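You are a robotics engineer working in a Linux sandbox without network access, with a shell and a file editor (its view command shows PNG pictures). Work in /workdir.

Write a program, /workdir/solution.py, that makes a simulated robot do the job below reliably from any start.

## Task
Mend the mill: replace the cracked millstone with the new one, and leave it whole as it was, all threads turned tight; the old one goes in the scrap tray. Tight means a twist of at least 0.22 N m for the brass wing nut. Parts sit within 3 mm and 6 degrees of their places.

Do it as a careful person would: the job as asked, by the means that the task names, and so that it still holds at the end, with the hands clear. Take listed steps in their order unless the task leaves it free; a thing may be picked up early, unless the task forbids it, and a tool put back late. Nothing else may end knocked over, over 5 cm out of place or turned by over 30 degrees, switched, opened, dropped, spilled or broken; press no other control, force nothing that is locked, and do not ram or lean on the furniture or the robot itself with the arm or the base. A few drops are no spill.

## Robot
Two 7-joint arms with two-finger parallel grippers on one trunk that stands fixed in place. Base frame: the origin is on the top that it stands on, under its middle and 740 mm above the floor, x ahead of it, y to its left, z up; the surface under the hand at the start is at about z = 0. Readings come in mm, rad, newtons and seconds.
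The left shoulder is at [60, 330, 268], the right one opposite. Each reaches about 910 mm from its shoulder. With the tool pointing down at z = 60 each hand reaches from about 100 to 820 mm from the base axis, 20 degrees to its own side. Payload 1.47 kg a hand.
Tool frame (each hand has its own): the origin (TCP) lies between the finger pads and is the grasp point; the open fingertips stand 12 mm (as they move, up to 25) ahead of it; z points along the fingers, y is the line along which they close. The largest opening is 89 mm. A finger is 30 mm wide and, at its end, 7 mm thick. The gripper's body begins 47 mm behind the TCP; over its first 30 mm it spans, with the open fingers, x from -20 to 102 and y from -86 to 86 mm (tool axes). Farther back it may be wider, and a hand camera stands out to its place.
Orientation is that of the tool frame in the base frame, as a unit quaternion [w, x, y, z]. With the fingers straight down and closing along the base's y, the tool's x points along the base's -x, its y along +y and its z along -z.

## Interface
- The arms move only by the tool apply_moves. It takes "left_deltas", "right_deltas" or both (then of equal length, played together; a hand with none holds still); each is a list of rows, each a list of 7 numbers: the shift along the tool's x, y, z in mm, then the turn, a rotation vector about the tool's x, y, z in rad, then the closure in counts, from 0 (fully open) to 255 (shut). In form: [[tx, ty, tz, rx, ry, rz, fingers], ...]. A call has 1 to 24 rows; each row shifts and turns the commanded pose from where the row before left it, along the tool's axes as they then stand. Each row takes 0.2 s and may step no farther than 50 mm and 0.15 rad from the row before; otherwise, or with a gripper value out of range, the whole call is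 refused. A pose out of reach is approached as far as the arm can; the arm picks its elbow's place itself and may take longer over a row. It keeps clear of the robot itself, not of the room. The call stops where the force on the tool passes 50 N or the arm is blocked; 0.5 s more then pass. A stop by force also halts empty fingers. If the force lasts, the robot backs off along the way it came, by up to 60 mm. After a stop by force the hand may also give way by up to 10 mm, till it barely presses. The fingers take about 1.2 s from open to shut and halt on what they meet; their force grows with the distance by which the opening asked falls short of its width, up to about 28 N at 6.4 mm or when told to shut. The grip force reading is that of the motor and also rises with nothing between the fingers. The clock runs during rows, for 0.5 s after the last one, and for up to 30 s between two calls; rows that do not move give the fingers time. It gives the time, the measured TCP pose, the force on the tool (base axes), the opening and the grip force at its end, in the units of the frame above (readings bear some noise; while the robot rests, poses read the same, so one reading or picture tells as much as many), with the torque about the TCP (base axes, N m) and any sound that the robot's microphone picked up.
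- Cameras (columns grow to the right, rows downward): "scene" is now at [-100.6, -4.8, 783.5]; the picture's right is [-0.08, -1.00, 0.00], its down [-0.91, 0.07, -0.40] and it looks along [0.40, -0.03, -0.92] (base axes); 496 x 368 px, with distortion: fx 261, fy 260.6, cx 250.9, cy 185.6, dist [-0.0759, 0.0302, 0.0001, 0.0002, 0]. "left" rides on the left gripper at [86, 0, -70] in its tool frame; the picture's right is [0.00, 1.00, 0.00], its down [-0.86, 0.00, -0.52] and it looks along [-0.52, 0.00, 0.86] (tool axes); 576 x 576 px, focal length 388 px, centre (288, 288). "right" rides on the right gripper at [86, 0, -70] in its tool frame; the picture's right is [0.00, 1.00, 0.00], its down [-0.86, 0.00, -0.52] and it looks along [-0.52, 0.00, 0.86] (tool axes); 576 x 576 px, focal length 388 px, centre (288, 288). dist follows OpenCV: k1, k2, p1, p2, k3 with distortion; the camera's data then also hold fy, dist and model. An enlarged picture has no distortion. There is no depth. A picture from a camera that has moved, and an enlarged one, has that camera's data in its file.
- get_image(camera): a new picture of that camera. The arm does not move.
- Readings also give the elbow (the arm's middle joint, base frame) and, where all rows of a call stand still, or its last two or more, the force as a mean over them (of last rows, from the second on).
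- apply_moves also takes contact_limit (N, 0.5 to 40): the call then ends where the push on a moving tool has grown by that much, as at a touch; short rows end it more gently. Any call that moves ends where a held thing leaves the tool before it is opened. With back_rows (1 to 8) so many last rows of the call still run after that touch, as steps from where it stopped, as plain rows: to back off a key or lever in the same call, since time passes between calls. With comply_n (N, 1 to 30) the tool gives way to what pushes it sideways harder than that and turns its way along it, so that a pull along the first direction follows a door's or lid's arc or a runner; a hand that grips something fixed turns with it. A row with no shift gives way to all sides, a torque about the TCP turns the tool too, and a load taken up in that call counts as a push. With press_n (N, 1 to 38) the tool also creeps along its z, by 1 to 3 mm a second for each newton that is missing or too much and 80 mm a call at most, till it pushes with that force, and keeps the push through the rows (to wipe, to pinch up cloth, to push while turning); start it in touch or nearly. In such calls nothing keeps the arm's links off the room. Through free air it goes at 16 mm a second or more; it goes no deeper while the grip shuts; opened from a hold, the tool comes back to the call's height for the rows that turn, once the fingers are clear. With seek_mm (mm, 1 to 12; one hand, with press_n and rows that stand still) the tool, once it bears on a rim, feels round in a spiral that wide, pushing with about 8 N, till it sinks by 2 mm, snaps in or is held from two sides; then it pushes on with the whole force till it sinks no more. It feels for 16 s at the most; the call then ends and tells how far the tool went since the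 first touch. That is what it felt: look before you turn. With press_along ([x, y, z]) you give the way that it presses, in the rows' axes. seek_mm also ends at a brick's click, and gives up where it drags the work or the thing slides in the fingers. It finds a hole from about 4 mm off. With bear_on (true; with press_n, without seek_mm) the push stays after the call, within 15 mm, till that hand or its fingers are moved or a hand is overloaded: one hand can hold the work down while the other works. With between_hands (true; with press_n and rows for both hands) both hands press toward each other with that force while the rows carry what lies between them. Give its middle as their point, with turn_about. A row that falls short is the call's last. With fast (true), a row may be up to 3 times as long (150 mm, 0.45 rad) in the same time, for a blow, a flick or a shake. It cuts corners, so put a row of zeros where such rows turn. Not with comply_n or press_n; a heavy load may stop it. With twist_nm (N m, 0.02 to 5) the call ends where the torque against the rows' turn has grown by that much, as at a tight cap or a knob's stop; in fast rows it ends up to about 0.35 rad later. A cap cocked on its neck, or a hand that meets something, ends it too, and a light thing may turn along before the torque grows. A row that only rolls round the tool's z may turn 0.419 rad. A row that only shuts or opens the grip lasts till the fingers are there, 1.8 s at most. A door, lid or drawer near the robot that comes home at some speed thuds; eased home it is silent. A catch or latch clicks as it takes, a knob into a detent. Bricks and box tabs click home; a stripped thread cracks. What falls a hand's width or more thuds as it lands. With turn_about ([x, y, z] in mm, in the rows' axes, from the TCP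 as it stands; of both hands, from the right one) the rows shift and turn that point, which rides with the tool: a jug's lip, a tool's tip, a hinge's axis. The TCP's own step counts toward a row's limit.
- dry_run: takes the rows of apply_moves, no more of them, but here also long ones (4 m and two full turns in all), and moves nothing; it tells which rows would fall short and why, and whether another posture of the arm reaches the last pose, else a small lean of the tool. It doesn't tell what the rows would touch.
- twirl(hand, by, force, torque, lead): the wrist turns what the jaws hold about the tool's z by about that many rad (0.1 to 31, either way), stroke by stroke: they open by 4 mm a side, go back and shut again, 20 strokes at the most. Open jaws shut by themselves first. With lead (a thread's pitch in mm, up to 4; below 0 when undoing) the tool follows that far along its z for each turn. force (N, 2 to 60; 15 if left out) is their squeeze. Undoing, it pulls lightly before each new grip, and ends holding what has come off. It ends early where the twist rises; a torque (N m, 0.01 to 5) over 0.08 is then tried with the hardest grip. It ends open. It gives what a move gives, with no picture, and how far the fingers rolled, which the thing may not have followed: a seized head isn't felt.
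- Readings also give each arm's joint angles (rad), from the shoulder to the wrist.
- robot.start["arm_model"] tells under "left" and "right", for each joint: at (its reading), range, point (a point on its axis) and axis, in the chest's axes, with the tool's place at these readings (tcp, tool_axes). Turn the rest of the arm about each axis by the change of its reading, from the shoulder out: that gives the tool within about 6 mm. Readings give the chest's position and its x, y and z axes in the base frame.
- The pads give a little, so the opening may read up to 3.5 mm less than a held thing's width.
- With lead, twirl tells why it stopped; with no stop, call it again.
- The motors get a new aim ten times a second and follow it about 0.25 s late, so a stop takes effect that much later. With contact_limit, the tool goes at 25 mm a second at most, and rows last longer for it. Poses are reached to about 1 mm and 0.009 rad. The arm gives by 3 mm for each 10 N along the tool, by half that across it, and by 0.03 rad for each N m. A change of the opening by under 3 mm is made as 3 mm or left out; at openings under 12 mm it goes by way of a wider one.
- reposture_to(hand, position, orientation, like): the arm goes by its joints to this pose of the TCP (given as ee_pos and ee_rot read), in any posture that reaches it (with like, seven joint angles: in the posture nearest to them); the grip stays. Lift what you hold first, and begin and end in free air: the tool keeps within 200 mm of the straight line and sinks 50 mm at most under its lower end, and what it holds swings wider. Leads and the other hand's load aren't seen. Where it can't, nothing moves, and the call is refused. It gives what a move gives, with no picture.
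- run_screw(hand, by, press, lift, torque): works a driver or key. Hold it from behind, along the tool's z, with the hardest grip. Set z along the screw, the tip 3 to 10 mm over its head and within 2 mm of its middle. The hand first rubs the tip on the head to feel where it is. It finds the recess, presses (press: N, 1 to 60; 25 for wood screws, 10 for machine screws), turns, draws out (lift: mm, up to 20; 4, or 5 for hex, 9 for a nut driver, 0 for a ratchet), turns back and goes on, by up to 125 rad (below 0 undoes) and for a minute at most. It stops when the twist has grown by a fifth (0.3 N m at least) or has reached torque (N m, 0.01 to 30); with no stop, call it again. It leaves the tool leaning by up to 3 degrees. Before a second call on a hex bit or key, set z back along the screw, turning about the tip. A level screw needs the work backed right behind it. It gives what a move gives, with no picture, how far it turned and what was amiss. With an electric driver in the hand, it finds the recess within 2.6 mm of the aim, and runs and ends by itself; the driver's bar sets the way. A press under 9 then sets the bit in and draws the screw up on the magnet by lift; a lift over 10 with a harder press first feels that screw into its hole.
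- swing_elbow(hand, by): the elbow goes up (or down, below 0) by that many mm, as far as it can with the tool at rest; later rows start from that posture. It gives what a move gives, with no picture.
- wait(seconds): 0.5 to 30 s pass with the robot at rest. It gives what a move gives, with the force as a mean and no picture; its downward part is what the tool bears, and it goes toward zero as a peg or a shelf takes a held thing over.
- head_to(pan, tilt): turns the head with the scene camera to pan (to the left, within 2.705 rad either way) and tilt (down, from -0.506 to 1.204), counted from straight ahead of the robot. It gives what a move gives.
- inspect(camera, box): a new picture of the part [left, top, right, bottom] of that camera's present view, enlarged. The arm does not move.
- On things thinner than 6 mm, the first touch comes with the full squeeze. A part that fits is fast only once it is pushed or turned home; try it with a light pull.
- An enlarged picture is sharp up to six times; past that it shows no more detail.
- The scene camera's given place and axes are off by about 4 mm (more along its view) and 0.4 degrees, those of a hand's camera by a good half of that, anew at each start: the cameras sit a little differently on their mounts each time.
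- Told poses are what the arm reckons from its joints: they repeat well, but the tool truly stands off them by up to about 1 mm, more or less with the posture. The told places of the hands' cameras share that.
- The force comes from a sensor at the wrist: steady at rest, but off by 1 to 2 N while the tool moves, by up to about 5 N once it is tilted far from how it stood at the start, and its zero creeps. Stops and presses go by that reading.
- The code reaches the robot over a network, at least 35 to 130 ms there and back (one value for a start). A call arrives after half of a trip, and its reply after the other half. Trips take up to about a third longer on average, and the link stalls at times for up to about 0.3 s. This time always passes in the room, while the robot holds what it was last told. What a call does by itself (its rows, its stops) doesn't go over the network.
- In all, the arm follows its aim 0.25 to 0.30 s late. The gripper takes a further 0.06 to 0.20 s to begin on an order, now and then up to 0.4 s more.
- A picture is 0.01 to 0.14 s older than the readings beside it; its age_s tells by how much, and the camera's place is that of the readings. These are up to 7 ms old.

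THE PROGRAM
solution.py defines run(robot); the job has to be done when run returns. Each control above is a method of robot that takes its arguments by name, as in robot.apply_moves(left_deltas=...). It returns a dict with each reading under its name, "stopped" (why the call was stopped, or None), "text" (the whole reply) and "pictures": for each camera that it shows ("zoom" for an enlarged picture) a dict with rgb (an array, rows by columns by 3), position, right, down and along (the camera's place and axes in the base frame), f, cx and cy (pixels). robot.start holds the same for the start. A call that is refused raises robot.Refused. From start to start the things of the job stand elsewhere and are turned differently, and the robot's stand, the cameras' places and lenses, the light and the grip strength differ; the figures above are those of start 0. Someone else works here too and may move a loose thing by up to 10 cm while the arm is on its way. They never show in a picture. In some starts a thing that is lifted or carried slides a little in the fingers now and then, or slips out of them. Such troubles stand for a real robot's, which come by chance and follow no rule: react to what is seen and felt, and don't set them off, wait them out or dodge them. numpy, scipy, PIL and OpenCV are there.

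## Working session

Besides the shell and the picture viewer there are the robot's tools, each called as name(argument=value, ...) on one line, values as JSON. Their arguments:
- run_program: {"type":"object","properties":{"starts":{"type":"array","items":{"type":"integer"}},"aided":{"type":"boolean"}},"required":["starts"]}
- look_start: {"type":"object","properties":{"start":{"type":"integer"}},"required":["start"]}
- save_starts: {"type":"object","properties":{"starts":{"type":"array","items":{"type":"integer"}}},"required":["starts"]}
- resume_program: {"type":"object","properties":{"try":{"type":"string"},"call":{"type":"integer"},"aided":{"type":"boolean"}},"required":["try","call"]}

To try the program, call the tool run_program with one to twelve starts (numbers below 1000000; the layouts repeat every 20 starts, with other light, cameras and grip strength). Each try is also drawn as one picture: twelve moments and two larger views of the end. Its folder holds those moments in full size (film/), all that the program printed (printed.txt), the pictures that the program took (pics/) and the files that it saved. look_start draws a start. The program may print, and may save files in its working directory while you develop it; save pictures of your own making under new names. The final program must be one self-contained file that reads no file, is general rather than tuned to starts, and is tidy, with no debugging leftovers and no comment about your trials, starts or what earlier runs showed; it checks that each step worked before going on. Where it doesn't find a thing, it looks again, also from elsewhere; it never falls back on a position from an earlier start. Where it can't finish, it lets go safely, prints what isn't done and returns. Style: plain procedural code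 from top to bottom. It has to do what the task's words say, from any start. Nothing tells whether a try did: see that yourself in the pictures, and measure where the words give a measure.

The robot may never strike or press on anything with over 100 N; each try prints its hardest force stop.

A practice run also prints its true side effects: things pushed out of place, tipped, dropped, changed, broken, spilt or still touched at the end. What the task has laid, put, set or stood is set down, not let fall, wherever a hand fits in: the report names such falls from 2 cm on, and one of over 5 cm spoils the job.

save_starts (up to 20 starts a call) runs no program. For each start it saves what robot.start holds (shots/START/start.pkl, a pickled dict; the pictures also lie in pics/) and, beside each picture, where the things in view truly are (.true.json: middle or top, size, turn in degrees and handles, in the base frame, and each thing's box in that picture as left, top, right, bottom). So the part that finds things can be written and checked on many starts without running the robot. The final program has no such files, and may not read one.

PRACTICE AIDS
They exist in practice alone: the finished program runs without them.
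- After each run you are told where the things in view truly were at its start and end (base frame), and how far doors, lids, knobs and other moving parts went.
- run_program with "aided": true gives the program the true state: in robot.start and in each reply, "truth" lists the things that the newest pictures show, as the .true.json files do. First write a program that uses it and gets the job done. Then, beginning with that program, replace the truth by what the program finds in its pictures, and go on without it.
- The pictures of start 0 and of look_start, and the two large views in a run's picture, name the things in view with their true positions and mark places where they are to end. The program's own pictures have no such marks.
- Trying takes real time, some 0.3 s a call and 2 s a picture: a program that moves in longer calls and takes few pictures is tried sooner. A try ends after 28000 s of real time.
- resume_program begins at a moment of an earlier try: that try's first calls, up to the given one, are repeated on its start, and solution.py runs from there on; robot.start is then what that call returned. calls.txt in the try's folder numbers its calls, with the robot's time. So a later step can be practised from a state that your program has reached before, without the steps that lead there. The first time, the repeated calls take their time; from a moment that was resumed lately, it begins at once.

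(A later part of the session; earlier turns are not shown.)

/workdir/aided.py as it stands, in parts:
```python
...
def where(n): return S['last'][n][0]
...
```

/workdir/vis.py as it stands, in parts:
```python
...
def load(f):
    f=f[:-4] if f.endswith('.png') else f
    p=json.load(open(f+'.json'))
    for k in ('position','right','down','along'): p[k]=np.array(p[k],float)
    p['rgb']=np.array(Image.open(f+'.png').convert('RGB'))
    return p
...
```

View /workdir/m1.png

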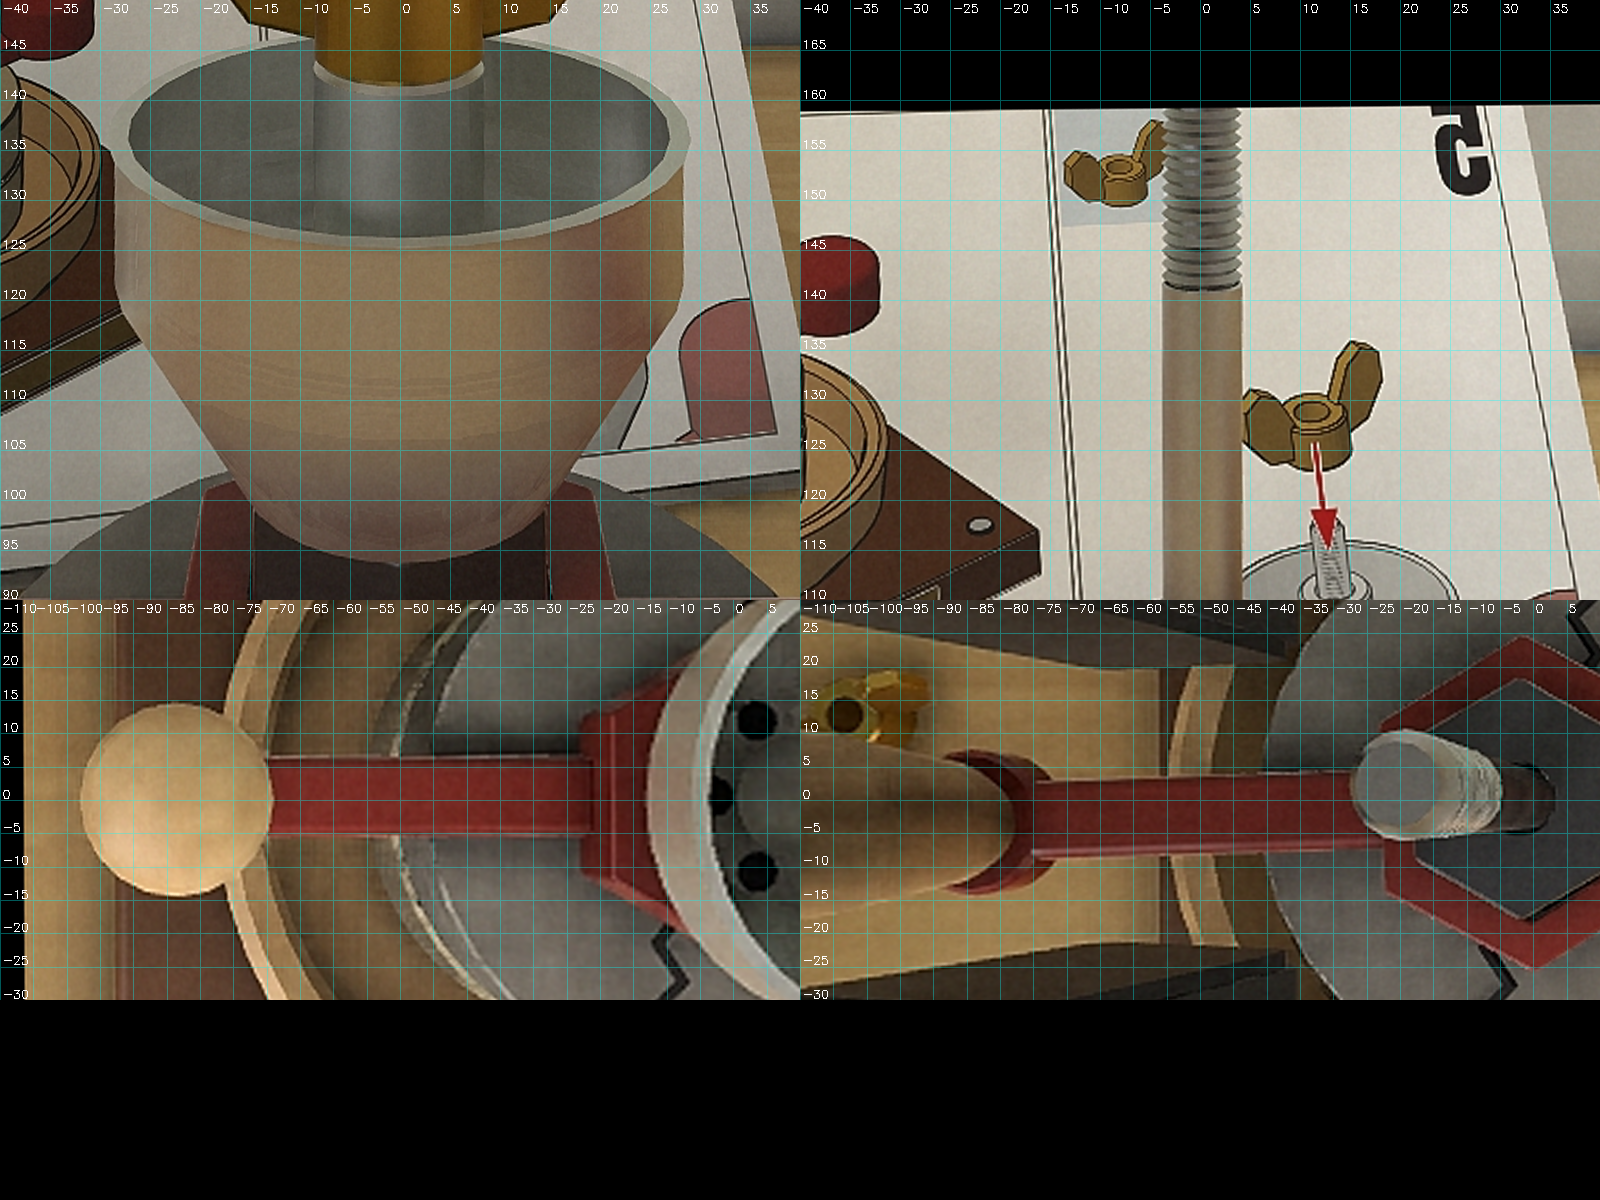

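View /workdir/m.png

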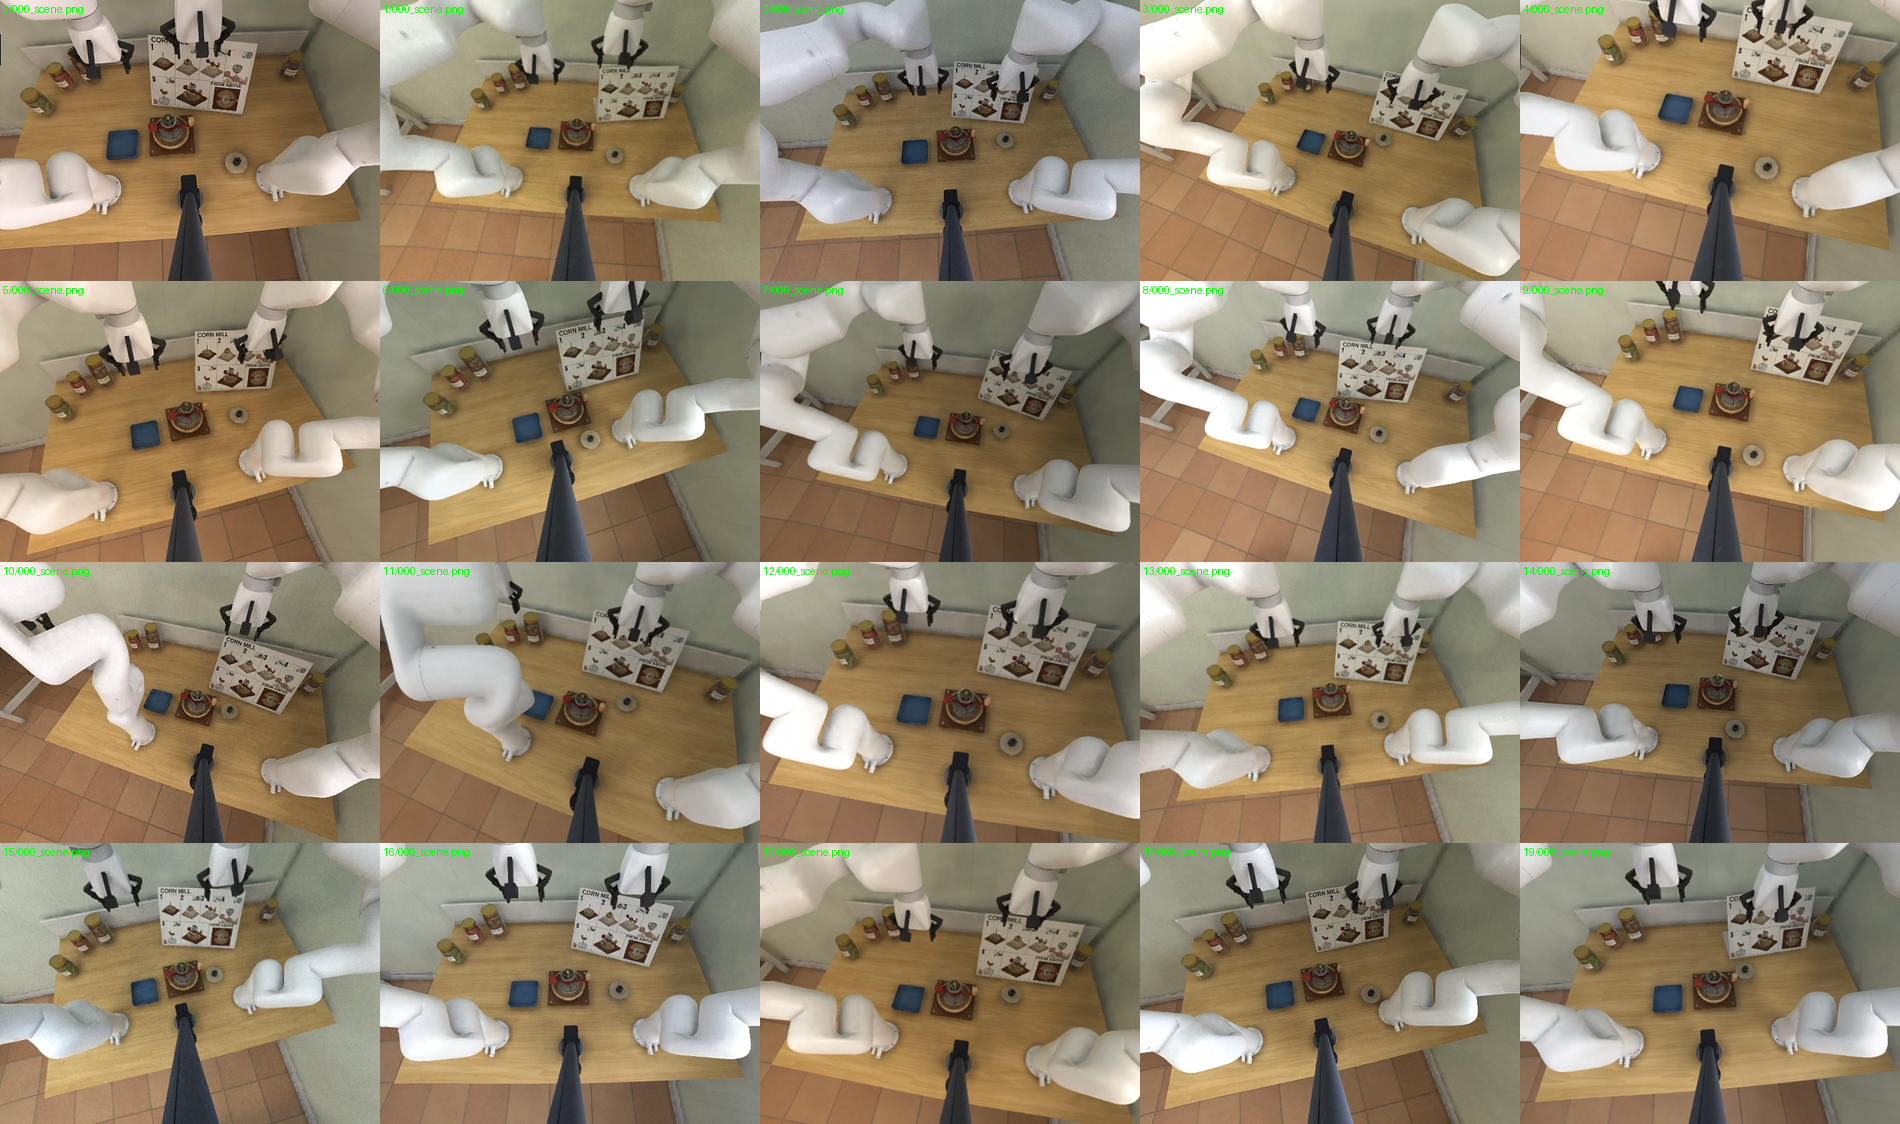

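```bash
cd /workdir; mkdir -p src; cat > src/p1_shapes.py <<'E'
"""Replace the cracked stone of the corn mill and put the mill together again.

Every part has a small mesh model whose edges are fitted to the pictures. Lengths are in mm,
angles in degrees, and a pose is a 4 x 4 matrix in the base frame. A part's origin is the lower
end of its bore.
"""
import cv2
import numpy as np
from numpy.lib.stride_tricks import sliding_window_view
from numpy.linalg import inv, norm
from scipy.optimize import least_squares
from scipy.spatial.transform import Rotation


# ---------------------------------------------------------------- poses

def pose(place=(0, 0, 0), turn=np.eye(3)):
    result = np.eye(4)
    result[:3, :3], result[:3, 3] = turn, place
    return result


def spin(axis, degrees):
    return Rotation.from_euler(axis, degrees, degrees=True).as_matrix()


def rotation(vector):
    return Rotation.from_rotvec(vector).as_matrix()


def rotation_vector(turn):
    return Rotation.from_matrix(turn).as_rotvec()


def moved(frame, points):
    return np.asarray(points, float) @ frame[:3, :3].T + frame[:3, 3]


def shifted(frame, shift):
    return pose(frame[:3, 3] + shift, frame[:3, :3])


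def at_height(frame, height):
    return pose([*frame[:2, 3], height], frame[:3, :3])


def heading(vector):
    return np.degrees(np.arctan2(vector[1], vector[0]))


def wrapped(angle, period=360):
    return (angle + period / 2) % period - period / 2


def tilt(frame):
    return np.degrees(np.arccos(np.clip(frame[2, 2], -1, 1)))


# ---------------------------------------------------------------- models

def lathe(profile, sides=24, at=(0, 0), phase=0):
    """Triangles of a turned solid; the (radius, height) profile runs anticlockwise."""
    angles = np.radians(phase + np.arange(sides + 1) * 360 / sides)
    rings = [np.stack([at[0] + r * np.cos(angles), at[1] + r * np.sin(angles), 0 * angles + z], 1)
             for r, z in profile]
    faces = []
    for low, high in zip(rings, rings[1:] + rings[:1]):
        faces += [np.stack([low[:-1], low[1:], high[1:]], 1), np.stack([low[:-1], high[1:], high[:-1]], 1)]
    return np.concatenate(faces)


def tube(inner, outer, bottom, top, **options):
    return lathe([(inner, bottom), (outer, bottom), (outer, top), (inner, top)], **options)


def slab(outline, x0, x1):
    """Triangles of a convex, anticlockwise (y, z) outline drawn out along x."""
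    a, b = (np.array([[x, y, z] for y, z in outline], float) for x in (x0, x1))
    faces = []
    for i in range(len(a)):
        faces += [(a[i - 1], a[i], b[i]), (a[i - 1], b[i], b[i - 1])]
    for i in range(1, len(a) - 1):
        faces += [(b[0], b[i], b[i + 1]), (a[0], a[i + 1], a[i])]
    return np.array(faces)


def block(low, high):
    (x0, y0, z0), (x1, y1, z1) = low, high
    return slab([(y0, z0), (y1, z0), (y1, z1), (y0, z1)], x0, x1)


def model(step, *solids):
    """The faces of the solids, samples along their edges and a cloud of points on their skin."""
    faces, samples = [], []
    for solid in solids:
        normals = np.cross(solid[:, 1] - solid[:, 0], solid[:, 2] - solid[:, 0])
        real = norm(normals, axis=1) > 1e-6
        faces.append(solid[real])
        sides = {}
        for corners, normal in zip(solid[real].round(4) + 0.0, normals[real]):
            for i in range(3):
                ends = tuple(sorted((tuple(corners[i - 1]), tuple(corners[i]))))
                sides.setdefault(ends, []).append(normal / norm(normal))
        for (a, b), pair in sides.items():
            if len(pair) == 2 and pair[0] @ pair[1] < 0.9999:
                run = np.subtract(b, a)
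                count = int(np.ceil(norm(run) / step))
                samples += [(a + run * (i + 0.5) / count, run / count, *pair) for i in range(count)]
    faces = np.concatenate(faces)
    points, runs, normal_a, normal_b = np.array(samples).transpose(1, 0, 2)
    areas = norm(np.cross(faces[:, 1] - faces[:, 0], faces[:, 2] - faces[:, 0]), axis=1) / 2
    random = np.random.default_rng(0)
    chosen = random.choice(len(faces), int(areas.sum() / step ** 2), p=areas / areas.sum())
    skin = np.einsum("ij,ijk->ik", random.dirichlet([1, 1, 1], len(chosen)), faces[chosen])
    return {"faces": faces, "points": points, "runs": runs, "normals": (normal_a, normal_b),
            "sharp": (normal_a * normal_b).sum(1) < 0.75, "skin": np.concatenate([skin, points])}


WING = slab([(8, 1.9), (15.5, 3.7), (21, 11.5), (21, 19.3), (16, 22.7), (11.5, 19.5), (7, 11)], -1.6, 1.6)
STONE = model(3, tube(4.7, 45, 0, 24, sides=40), tube(0, 16.17, 24, 47.9, sides=6), tube(4.7, 6, 44, 48, sides=12))
MODELS = {
    "mill": model(6, block((-88, -93, 0), (88, 93, 18)), tube(70, 76.4, 18, 47, sides=48),
                  tube(0, 45, 18, 56, sides=40), tube(0, 4, 56, 161.7, sides=12),
                  *[tube(0, 4.6, 18, 19.5, sides=10, at=(x, y)) for x in (-75, 75) for y in (-80, 80)]),
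    "tray": model(6, lathe([(0, 0), (92, 0), (92, 22), (86.3, 22), (86.3, 4), (0, 4)], 4, phase=45)),
    "old stone": STONE,
    "new stone": STONE,
    "crank": model(3, tube(16.8, 24.25, 0, 14, sides=6), block((-6, -78, 0), (6, -21, 8)),
                   block((-6, 21, 0), (6, 52, 8)), tube(0, 18, 0, 26, at=(0, 68)),
                   tube(0, 10, 0, 8, sides=16, at=(0, -86)),
                   lathe([(0, 8), (7.5, 8), (10.5, 30), (11, 46), (9.5, 53), (6, 57), (0, 58)], 16, (0, -86))),
    "hopper": model(2.5, lathe([(4.7, 0), (14, 0), (28.7, 19), (28.7, 32), (27.2, 32), (27.2, 19.5), (14, 3),
                                (8.5, 3), (8.5, 40), (4.7, 40)])),
    "nut": model(1.5, tube(4.2, 8.5, 0, 10.5, sides=16), WING, WING * [-1, -1, 1]),
}
SEAT = {"old stone": 56, "new stone": 56, "crank": 80, "hopper": 104, "nut": 144}
SPINDLE_TOP = 162
PITCH = 1.25


def reach_of_tips(opening):
    """How far the fingertips stand ahead of the grasp point; the fingers swing on links."""
    return np.sqrt(55 ** 2 - (opening / 2 - 8.9) ** 2) - 30


def hand_blocks(opening):
    """The gripper as boxes (low corner, high corner) in the tool frame."""
    tip, half = reach_of_tips(opening), opening / 2
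    finger = [((-16, half, tip - 40), (16, half + 7.5, tip)),
              ((-16, half + 3, tip - 45), (16, half + 16, tip - 15)),
              ((-20, half + 6, tip - 62), (20, half + 27, tip - 33)),
              ((-20, half + 15, -50), (20, 86, tip - 52))]
    other = [((x0, -y1, z0), (x1, -y0, z1)) for (x0, y0, z0), (x1, y1, z1) in finger]
    return np.array(finger + other + [((-22, -86, -75), (50, 86, -47))], float)


E
cat > src/p2_fit.py <<'E'
# ---------------------------------------------------------------- fitting models to pictures

def corrected(picture, error):
    """The picture with its camera's mounting error (shift and turn, in camera axes) taken out."""
    return {**picture, "camera": picture["camera"] @ pose(error[:3], rotation(error[3:]))}


def project(picture, points):
    local = (points - picture["camera"][:3, 3]) @ picture["camera"][:3, :3]
    return picture["centre"] + picture["f"] * local[..., :2] / np.maximum(local[..., 2:], 1)


def sight_point(picture, pixel, height):
    """Where the line of sight through the pixel is at that height."""
    eye = picture["camera"][:3, 3]
    ray = picture["camera"][:3, :3] @ [*((pixel - picture["centre"]) / picture["f"]), 1]
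    return eye + ray * (height - eye[2]) / min(ray[2], -0.01)


def in_frame(picture, pixels, border=3):
    return ((pixels > border) & (pixels < picture["size"] - border)).all(-1)


def hidden(eye, points, faces):
    """Which of the points lie behind one of the faces."""
    faces = (faces - eye).astype(np.float32)
    normals = np.cross(faces[:, 1] - faces[:, 0], faces[:, 2] - faces[:, 0])
    depth = (normals * faces[:, 0]).sum(1)
    faces, normals, depth = faces[depth < 0], normals[depth < 0], depth[depth < 0]
    rays = points - eye
    rays = (rays * (1 - 0.7 / norm(rays, axis=1, keepdims=True))).astype(np.float32)
    hit = rays @ normals.T < depth
    for i in range(3):
        hit &= rays @ np.cross(faces[:, i - 1], faces[:, i]).T <= 0
    return hit.any(1)


def outline(name, frame, picture, others):
    """The edge samples of a model that the picture should show: their points and their runs."""
    shape, eye = MODELS[name], picture["camera"][:3, 3]
    to_eye = moved(inv(frame), eye) - shape["points"]
    front_a, front_b = ((to_eye * normal).sum(1) > 0 for normal in shape["normals"])
    chosen = np.flatnonzero((front_a != front_b) | (front_a & shape["sharp"]))
    chosen = chosen[in_frame(picture, project(picture, moved(frame, shape["points"][chosen])))]
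    cover = np.concatenate([moved(frame, shape["faces"]), picture["fingers"], *others])
    chosen = chosen[~hidden(eye, moved(frame, shape["points"][chosen]), cover)]
    return shape["points"][chosen], shape["runs"][chosen]


def on_screen(picture, frame, points, runs):
    """Pixel, unit normal and length in pixels of each edge sample."""
    pixels = project(picture, moved(frame, points))
    along = project(picture, moved(frame, points + runs)) - pixels
    lengths = norm(along, axis=1) + 1e-9
    return pixels, along[:, ::-1] * [-1, 1] / lengths[:, None], lengths


def nearest_edges(picture, pixels, normals, reach):
    """Along each normal, the offset and the clearness (0 to 1) of the best edge within reach."""
    steps = np.arange(-reach - 1.5, reach + 1.6, 0.5)
    profile = 0
    for side in (-1.5, 0, 1.5):
        line = (pixels + side * normals[:, ::-1] * [1, -1])[:, None] + steps[:, None] * normals[:, None]
        profile += cv2.remap(picture["log"], (line - 0.5).astype(np.float32), None, cv2.INTER_LINEAR,
                             borderMode=cv2.BORDER_REPLICATE) / 3
    slope = norm(profile[:, 4:] - profile[:, :-4], axis=2)
    before, here, after, steps = slope[:, :-2], slope[:, 1:-1], slope[:, 2:], steps[3:-3]
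    merit = here / (here + 0.15) * np.exp(-(steps / reach) ** 2) * (here >= before) * (here >= after)
    best = np.arange(len(pixels)), merit.argmax(1)
    found = merit[best] > 0
    offsets = steps[best[1]] + 0.25 * (after - before)[best] / (abs(2 * here - before - after)[best] + 1e-6)
    return offsets * found, here[best] ** 2 / (here[best] ** 2 + 0.08 ** 2) * found


def match(name, frame, picture, others, reach):
    """Pairs the model's edges with the picture's. Reach is in mm at the model's distance."""
    points, runs = outline(name, frame, picture, others)
    if len(points) == 0:
        return None
    pixels, normals, lengths = on_screen(picture, frame, points, runs)
    scale = picture["f"] / norm(moved(frame, points.mean(0)) - picture["camera"][:3, 3])
    reach = max(2.5, round(reach * scale))
    offsets, clearness = nearest_edges(picture, pixels, normals, reach)
    return {"points": points, "pixels": pixels + normals * offsets[:, None], "normals": normals,
            "lengths": lengths, "clearness": clearness, "offsets": offsets, "reach": reach,
            "tolerance": max(1.0, 0.6 * scale)}


def misfit(pairs, frame, picture):
    """Robustly weighted distances between paired edges, in pixels."""
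    gaps = ((project(picture, moved(frame, pairs["points"])) - pairs["pixels"]) * pairs["normals"]).sum(1)
    soft = pairs["reach"] / 4
    weights = np.sqrt(pairs["clearness"] * np.minimum(pairs["lengths"] / 6, 1))
    return weights * np.sign(gaps) * np.sqrt(np.log1p((gaps / soft) ** 2))


def agreement(name, frame, pictures, others):
    """The share of the model's visible edges that the pictures confirm."""
    confirmed, total = 0, 40
    for picture in pictures:
        pairs = match(name, frame, picture, others, 1.5)
        if pairs:
            near = np.exp(-(pairs["offsets"] / pairs["tolerance"]) ** 2)
            confirmed += (pairs["lengths"] * pairs["clearness"] * near).sum()
            total += pairs["lengths"].sum()
    return confirmed / total


def refine(name, guess, pictures, others, slack, reaches=(5, 3, 2, 1.2)):
    """Draws the model onto the pictures' edges. Slack says how far it may stray from the guess:
    along and about the guess's own axes, in mm and degrees. Gives the pose and its agreement."""
    def posed(x):
        change = x * slack
        return guess @ pose(change[:3], rotation(np.radians(change[3:])))

    def errors(x):
        frame = posed(x)
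        return np.concatenate([x] + [misfit(pairs, frame, picture) for pairs, picture in paired if pairs])

    x = np.zeros(6)
    for reach in reaches:
        paired = [(match(name, posed(x), picture, others, reach), picture) for picture in pictures]
        x = least_squares(errors, x, method="lm", max_nfev=60, xtol=1e-4).x
    return posed(x), agreement(name, posed(x), pictures, others)


E
cat > off.py <<'E'
"""offline harness"""
import glob,json,pickle,time
from PIL import Image
for _f in sorted(glob.glob('/workdir/src/p[1-3]*.py')): exec(compile(open(_f).read(),_f,'exec'))
np.set_printoptions(precision=2,suppress=True,linewidth=200)
CAM=pose([86,0,-70],np.array([[0,1,0],[-0.8572,0,-0.515],[-0.515,0,0.8572]]).T)
def mk(j,rgb,w=None):
    cam=pose(j['position'],np.array([j['right'],j['down'],j['along']]).T)
    u,s,vt=np.linalg.svd(cam[:3,:3]);cam[:3,:3]=u@vt
    p=dict(camera=cam,f=j['f'],centre=np.array([j['cx'],j['cy']]),size=np.array(rgb.shape[1::-1]),rgb=rgb,fingers=np.zeros((0,3,3)))
    p['log']=cv2.GaussianBlur(np.log(rgb.astype(np.float32)+25),(0,0),0.8)
    if w is not None: p['tool']=cam@inv(CAM);p['fingers']=moved(p['tool'],np.concatenate([block(*b) for b in hand_blocks(w)]))
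    return p
def ld(f,w=88.8):
    f=f[:-4] if f.endswith('.png') else f
    return mk(json.load(open(f+'.json')),np.array(Image.open(f+'.png').convert('RGB')),w)
def draw(p,items,k=1.5,crop=None):
    im=cv2.resize(p['rgb'],None,fx=k,fy=k,interpolation=cv2.INTER_CUBIC);allp=[]
    for n,T in items.items():
        pts,runs=outline(n,T,p,[moved(U,MODELS[m]['faces']) for m,U in items.items() if m!=n])
        for u,v in project(p,moved(T,pts))*k-0.5: cv2.circle(im,(int(round(u*16)),int(round(v*16))),12,(0,255,0),-1,cv2.LINE_AA,4)
    if crop is not None:
        c,r=crop;u,v=project(p,np.array(c,float))*k;r=int(r);im=cv2.getRectSubPix(im,(2*r,2*r),(int(u)+.5,int(v)+.5))
    return im
def save(ims,f='m.png',cols=None):
    cols=cols or len(ims);h=max(i.shape[0] for i in ims);w=max(i.shape[1] for i in ims)
    W=np.zeros((h*((len(ims)+cols-1)//cols),w*cols,3),np.uint8)
    for k,i in enumerate(ims): W[(k//cols)*h:(k//cols)*h+i.shape[0],(k%cols)*w:(k%cols)*w+i.shape[1]]=i
    Image.fromarray(W).save(f)
E
cat > t6.py <<'E'
from off import *
A=['mill','old stone','crank','hopper','nut']
V=[('002_start0/pics/006_right',88.8,A),('002_start0/pics/009_right',88.8,A)]+[('003_start0/pics/%03d_right'%k,88.8,A) for k in (25,29,32,36,40)]+[('003_start0/pics/026_zoom',88.8,A)]
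V+=[('006_start0/pics/%s'%n,88.8,A[:3]) for n in ('136_right','137_zoom','139_right','140_zoom','143_right')]+[('006_start0/pics/120_right',88.8,A[:4]),('006_start0/pics/104_right',16.5,A[:4]),('006_start0/pics/105_zoom',16.5,A[:4])]
P=[ld('runs/'+f,w) for f,w,n in V]
x=np.r_[np.load('cal0.npy'),279.3,58.1,0,np.zeros(12)]
def frames(x):
    F={'mill':pose([x[6],x[7],0],spin('z',x[8]))}
    for k,n in enumerate(A[1:]): F[n]=F['mill']@pose([x[9+3*k],x[10+3*k],SEAT[n]],spin('z',x[11+3*k]))
    return F
for reach in (3,2,1.2,1):
    F=frames(x);M=[]
    for p,(f,w,ns) in zip(P,V):
        for n in ns:
            m=match(n,F[n],corrected(p,x[:6]),[moved(F[o],MODELS[o]['faces']) for o in ns if o!=n],reach)
            if m: M.append((n,p,m))
    def res(x):
        F=frames(x);return np.concatenate([misfit(m,F[n],corrected(p,x[:6])) for n,p,m in M]+[x[9:]/0.3])
    x=least_squares(res,x,method='lm',x_scale=np.r_[1,1,1,.003,.003,.003,np.ones(15)],max_nfev=300).x
    print(x[:3],x[3:6]*57.3,x[6:9],x[9:])
F=frames(x);np.save('cal0b.npy',x)
for n in A:
    print(n,[round(agreement(n,F[n],[corrected(p,x[:6])],[moved(F[o],MODELS[o]['faces']) for o in ns if o!=n]),2) for p,(f,w,ns) in zip(P,V) if n in ns])
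    G={}
    for nn,p,m in M:
        if nn!=n: continue
        q=corrected(p,x[:6]);X=m['points'];c=np.zeros((len(X),2))
        if n=='crank': c[:,1]=np.where(X[:,1]>49,68,np.where(X[:,1]<-74,-86,0))
        if n=='mill': c=np.where(((abs(abs(X[:,:2])-[75,80])<6).all(1))[:,None],np.sign(X[:,:2])*[75,80],0)
        d=X[:,:2]-c;r=norm(d,axis=1);u=np.c_[d/r[:,None],0*r]
        if n=='mill':
            e=r>85;u[e]=np.where(abs(X[e,:1])>87.9,[1,0,0],[0,1,0])*np.sign(X[e]);r[e]=np.where(abs(X[e,0])>87.9,88,93)
        b=project(q,moved(F[n],X));J=np.stack([((project(q,moved(F[n],X+dd))-b)*m['normals']).sum(1) for dd in (u,[0,0,1],[0,1,0])],1)
        g=((m['pixels']-b)*m['normals']).sum(1)
        for i in range(len(X)): G.setdefault((c[i,1] if n=='crank' else 0,round(X[i,2],1),round(r[i]/1.5)*1.5),[]).append([*J[i],g[i],m['clearness'][i]])
    for k,v in sorted(G.items()):
        v=np.array(v)
        if len(v)<45: continue
        K=3 if k[0] else 2
        s=least_squares(lambda y:np.r_[(v[:,:K]@y-v[:,3])*v[:,4]**.5,y*.5],np.zeros(K),loss='cauchy',f_scale=.6)
        print('   ',np.array(k),len(v),'dr,dz',s.x,'res %.2f clear %.2f'%(np.median(abs(s.fun)),v[:,4].mean()))
save([draw(corrected(P[i],x[:6]),{n:F[n] for n in V[i][2]},1.6) for i in (2,4,7,8)],cols=2)
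E
time python t6.py
```

```text
[-0.91  1.71 -7.29] [ 0.08 -0.28  0.35] [279.54  58.46  -0.23] [-0.14  0.05 -0.04 -0.08 -0.16 -0.29  0.07 -0.11 -0.04  0.19 -0.   -0.1 ]
[-0.55  1.61 -7.16] [ 0.1  -0.36  0.36] [279.64  58.55  -0.3 ] [-0.22  0.07 -0.11 -0.16 -0.15 -0.4   0.11 -0.11 -0.03  0.11 -0.01 -0.05]
[-0.32  1.41 -7.15] [ 0.06 -0.42  0.39] [279.71  58.55  -0.35] [-0.28  0.1  -0.21 -0.27 -0.08 -0.45  0.06 -0.13 -0.06  0.04 -0.01 -0.12]
[-0.12  1.18 -7.19] [ 0.01 -0.48  0.4 ] [279.77  58.54  -0.38] [-0.34  0.13 -0.21 -0.33 -0.02 -0.5   0.03 -0.14 -0.12  0.01 -0.02 -0.13]
mill [np.float64(0.41), np.float64(0.36), np.float64(0.42), np.float64(0.33), np.float64(0.45), np.float64(0.4), np.float64(0.41), np.float64(0.42), np.float64(0.42), np.float64(0.44), np.float64(0.47), np.float64(0.44), np.float64(0.42), np.float64(0.38), np.float64(0.36), np.float64(0.5)]
    [ 0.  18.   4.5] 220 dr,dz [0.11 0.8 ] res 0.64 clear 0.99
    [ 0. 18. 45.] 301 dr,dz [-0.21 -0.71] res 0.70 clear 0.69
    [ 0.  18.  70.5] 495 dr,dz [-0.15  0.25] res 0.71 clear 0.61
    [ 0.  18.  76.5] 186 dr,dz [-0.38 -1.07] res 0.59 clear 0.65
    [ 0.  18.  88.5] 563 dr,dz [0.1  0.32] res 0.99 clear 0.87
    [ 0. 18. 93.] 593 dr,dz [0.29 0.43] res 0.53 clear 0.88
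    [ 0.  18.8  4.5] 92 dr,dz [ 0.01 -0.02] res 0.48 clear 0.99
    [ 0.  19.5  4.5] 457 dr,dz [ 0.17 -0.37] res 0.48 clear 0.98
    [ 0.  47.  70.5] 932 dr,dz [-0.5  -1.26] res 0.53 clear 0.46
    [ 0.  47.  76.5] 908 dr,dz [-0.06  0.34] res 0.31 clear 0.98
    [ 0. 56. 45.] 175 dr,dz [-0.08 -1.06] res 0.40 clear 0.91
    [  0.  161.7   4.5] 184 dr,dz [-0.41 -0.31] res 0.99 clear 0.71
old stone [np.float64(0.66), np.float64(0.46), np.float64(0.51), np.float64(0.54), np.float64(0.5), np.float64(0.48), np.float64(0.5), np.float64(0.34), np.float64(0.65), np.float64(0.75), np.float64(0.62), np.float64(0.73), np.float64(0.56), np.float64(0.63), np.float64(0.51), np.float64(0.38)]
    [ 0.  0. 45.] 506 dr,dz [-0.07 -0.77] res 0.40 clear 0.94
    [ 0. 24. 45.] 1194 dr,dz [ 0.04 -0.73] res 0.50 clear 0.93
    [ 0.  47.9 13.5] 68 dr,dz [-0.11 -0.14] res 0.50 clear 0.89
    [ 0.  47.9 15. ] 140 dr,dz [-0.02 -0.43] res 0.64 clear 0.90
    [ 0. 48.  6.] 90 dr,dz [-0.77 -0.21] res 0.58 clear 0.70
crank [np.float64(0.33), np.float64(0.45), np.float64(0.4), np.float64(0.36), np.float64(0.39), np.float64(0.56), np.float64(0.43), np.float64(0.45), np.float64(0.48), np.float64(0.63), np.float64(0.36), np.float64(0.44), np.float64(0.32), np.float64(0.54), np.float64(0.48), np.float64(0.26)]
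    [-86.    0.   10.5] 122 dr,dz [-0.38 -0.46  0.23] res 0.40 clear 0.84
    [-86.    8.    7.5] 106 dr,dz [-0.09  0.43  0.6 ] res 0.75 clear 0.78
    [-86.    8.   10.5] 280 dr,dz [-0.04  0.38 -0.04] res 0.80 clear 0.81
    [-86.  53.   9.] 84 dr,dz [-0.44  0.51 -0.46] res 0.58 clear 0.52
    [ 0.  0. 21.] 138 dr,dz [ 0.05 -0.26] res 0.56 clear 0.93
    [ 0.   0.  22.5] 66 dr,dz [-0.11 -0.29] res 0.55 clear 0.92
    [ 0.  0. 24.] 66 dr,dz [-0.17 -0.28] res 0.61 clear 0.97
    [ 0.   8.  25.5] 45 dr,dz [ 0.18 -0.21] res 0.78 clear 0.74
    [ 0.   8.  28.5] 46 dr,dz [ 0.22 -0.29] res 0.59 clear 0.73
    [ 0.   8.  31.5] 47 dr,dz [ 0.55 -0.16] res 0.75 clear 0.70
    [ 0.   8.  34.5] 51 dr,dz [ 0.03 -0.27] res 0.36 clear 0.76
    [ 0.   8.  37.5] 52 dr,dz [ 0.21 -0.25] res 0.46 clear 0.82
    [ 0.   8.  40.5] 52 dr,dz [ 1.   -0.07] res 0.59 clear 0.77
    [ 0. 14. 15.] 94 dr,dz [-0.08 -0.98] res 0.48 clear 0.93
    [ 0.  14.  16.5] 54 dr,dz [ 0.1  -0.68] res 0.64 clear 0.96
    [ 0. 14. 21.] 259 dr,dz [-0.27 -0.43] res 0.49 clear 0.91
    [ 0.  14.  22.5] 113 dr,dz [-0.17 -0.51] res 0.59 clear 0.91
    [ 0. 14. 24.] 112 dr,dz [-0.07 -0.4 ] res 0.67 clear 0.91
    [68.  0. 18.] 156 dr,dz [ 0.06  0.22 -0.25] res 0.58 clear 0.86
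    [68. 26. 18.] 588 dr,dz [ 0.01  0.03 -0.05] res 0.52 clear 0.59
hopper [np.float64(0.4), np.float64(0.38), np.float64(0.46), np.float64(0.46), np.float64(0.42), np.float64(0.52), np.float64(0.48), np.float64(0.4), np.float64(0.51), np.float64(0.57), np.float64(0.54)]
    [ 0.   0.  13.5] 48 dr,dz [0.07 0.19] res 0.92 clear 0.54
    [0. 3. 9.] 79 dr,dz [ 0.36 -1.05] res 0.66 clear 0.71
    [ 0.   3.  13.5] 239 dr,dz [0.05 0.16] res 0.81 clear 0.83
    [ 0.  19.  28.5] 225 dr,dz [-0.41  0.32] res 0.60 clear 0.97
    [ 0. 32. 27.] 694 dr,dz [-0.11  1.13] res 0.67 clear 0.95
    [ 0.  32.  28.5] 700 dr,dz [0.03 0.61] res 1.00 clear 0.92
    [ 0.  40.   4.5] 48 dr,dz [-0.24 -1.06] res 0.75 clear 0.96
    [ 0. 40.  9.] 148 dr,dz [-0.28 -0.46] res 0.60 clear 0.93
nut [np.float64(0.66), np.float64(0.68), np.float64(0.63), np.float64(0.67), np.float64(0.65), np.float64(0.66), np.float64(0.71), np.float64(0.82)]
    [0. 0. 9.] 179 dr,dz [-0.37 -0.54] res 0.43 clear 0.98
    [ 0.  10.5  4.5] 145 dr,dz [-0.1  -0.35] res 0.60 clear 0.96
    [ 0.  10.5  9. ] 270 dr,dz [-0.15 -0.11] res 0.70 clear 0.96
    [ 0.  19.3 21. ] 48 dr,dz [-0.02 -0.06] res 0.57 clear 0.92
    [ 0.  22.7 16.5] 48 dr,dz [-0.12 -0.14] res 0.50 clear 0.87
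real	0m8.006s
user	0m9.718s
sys	0m0.167s
```

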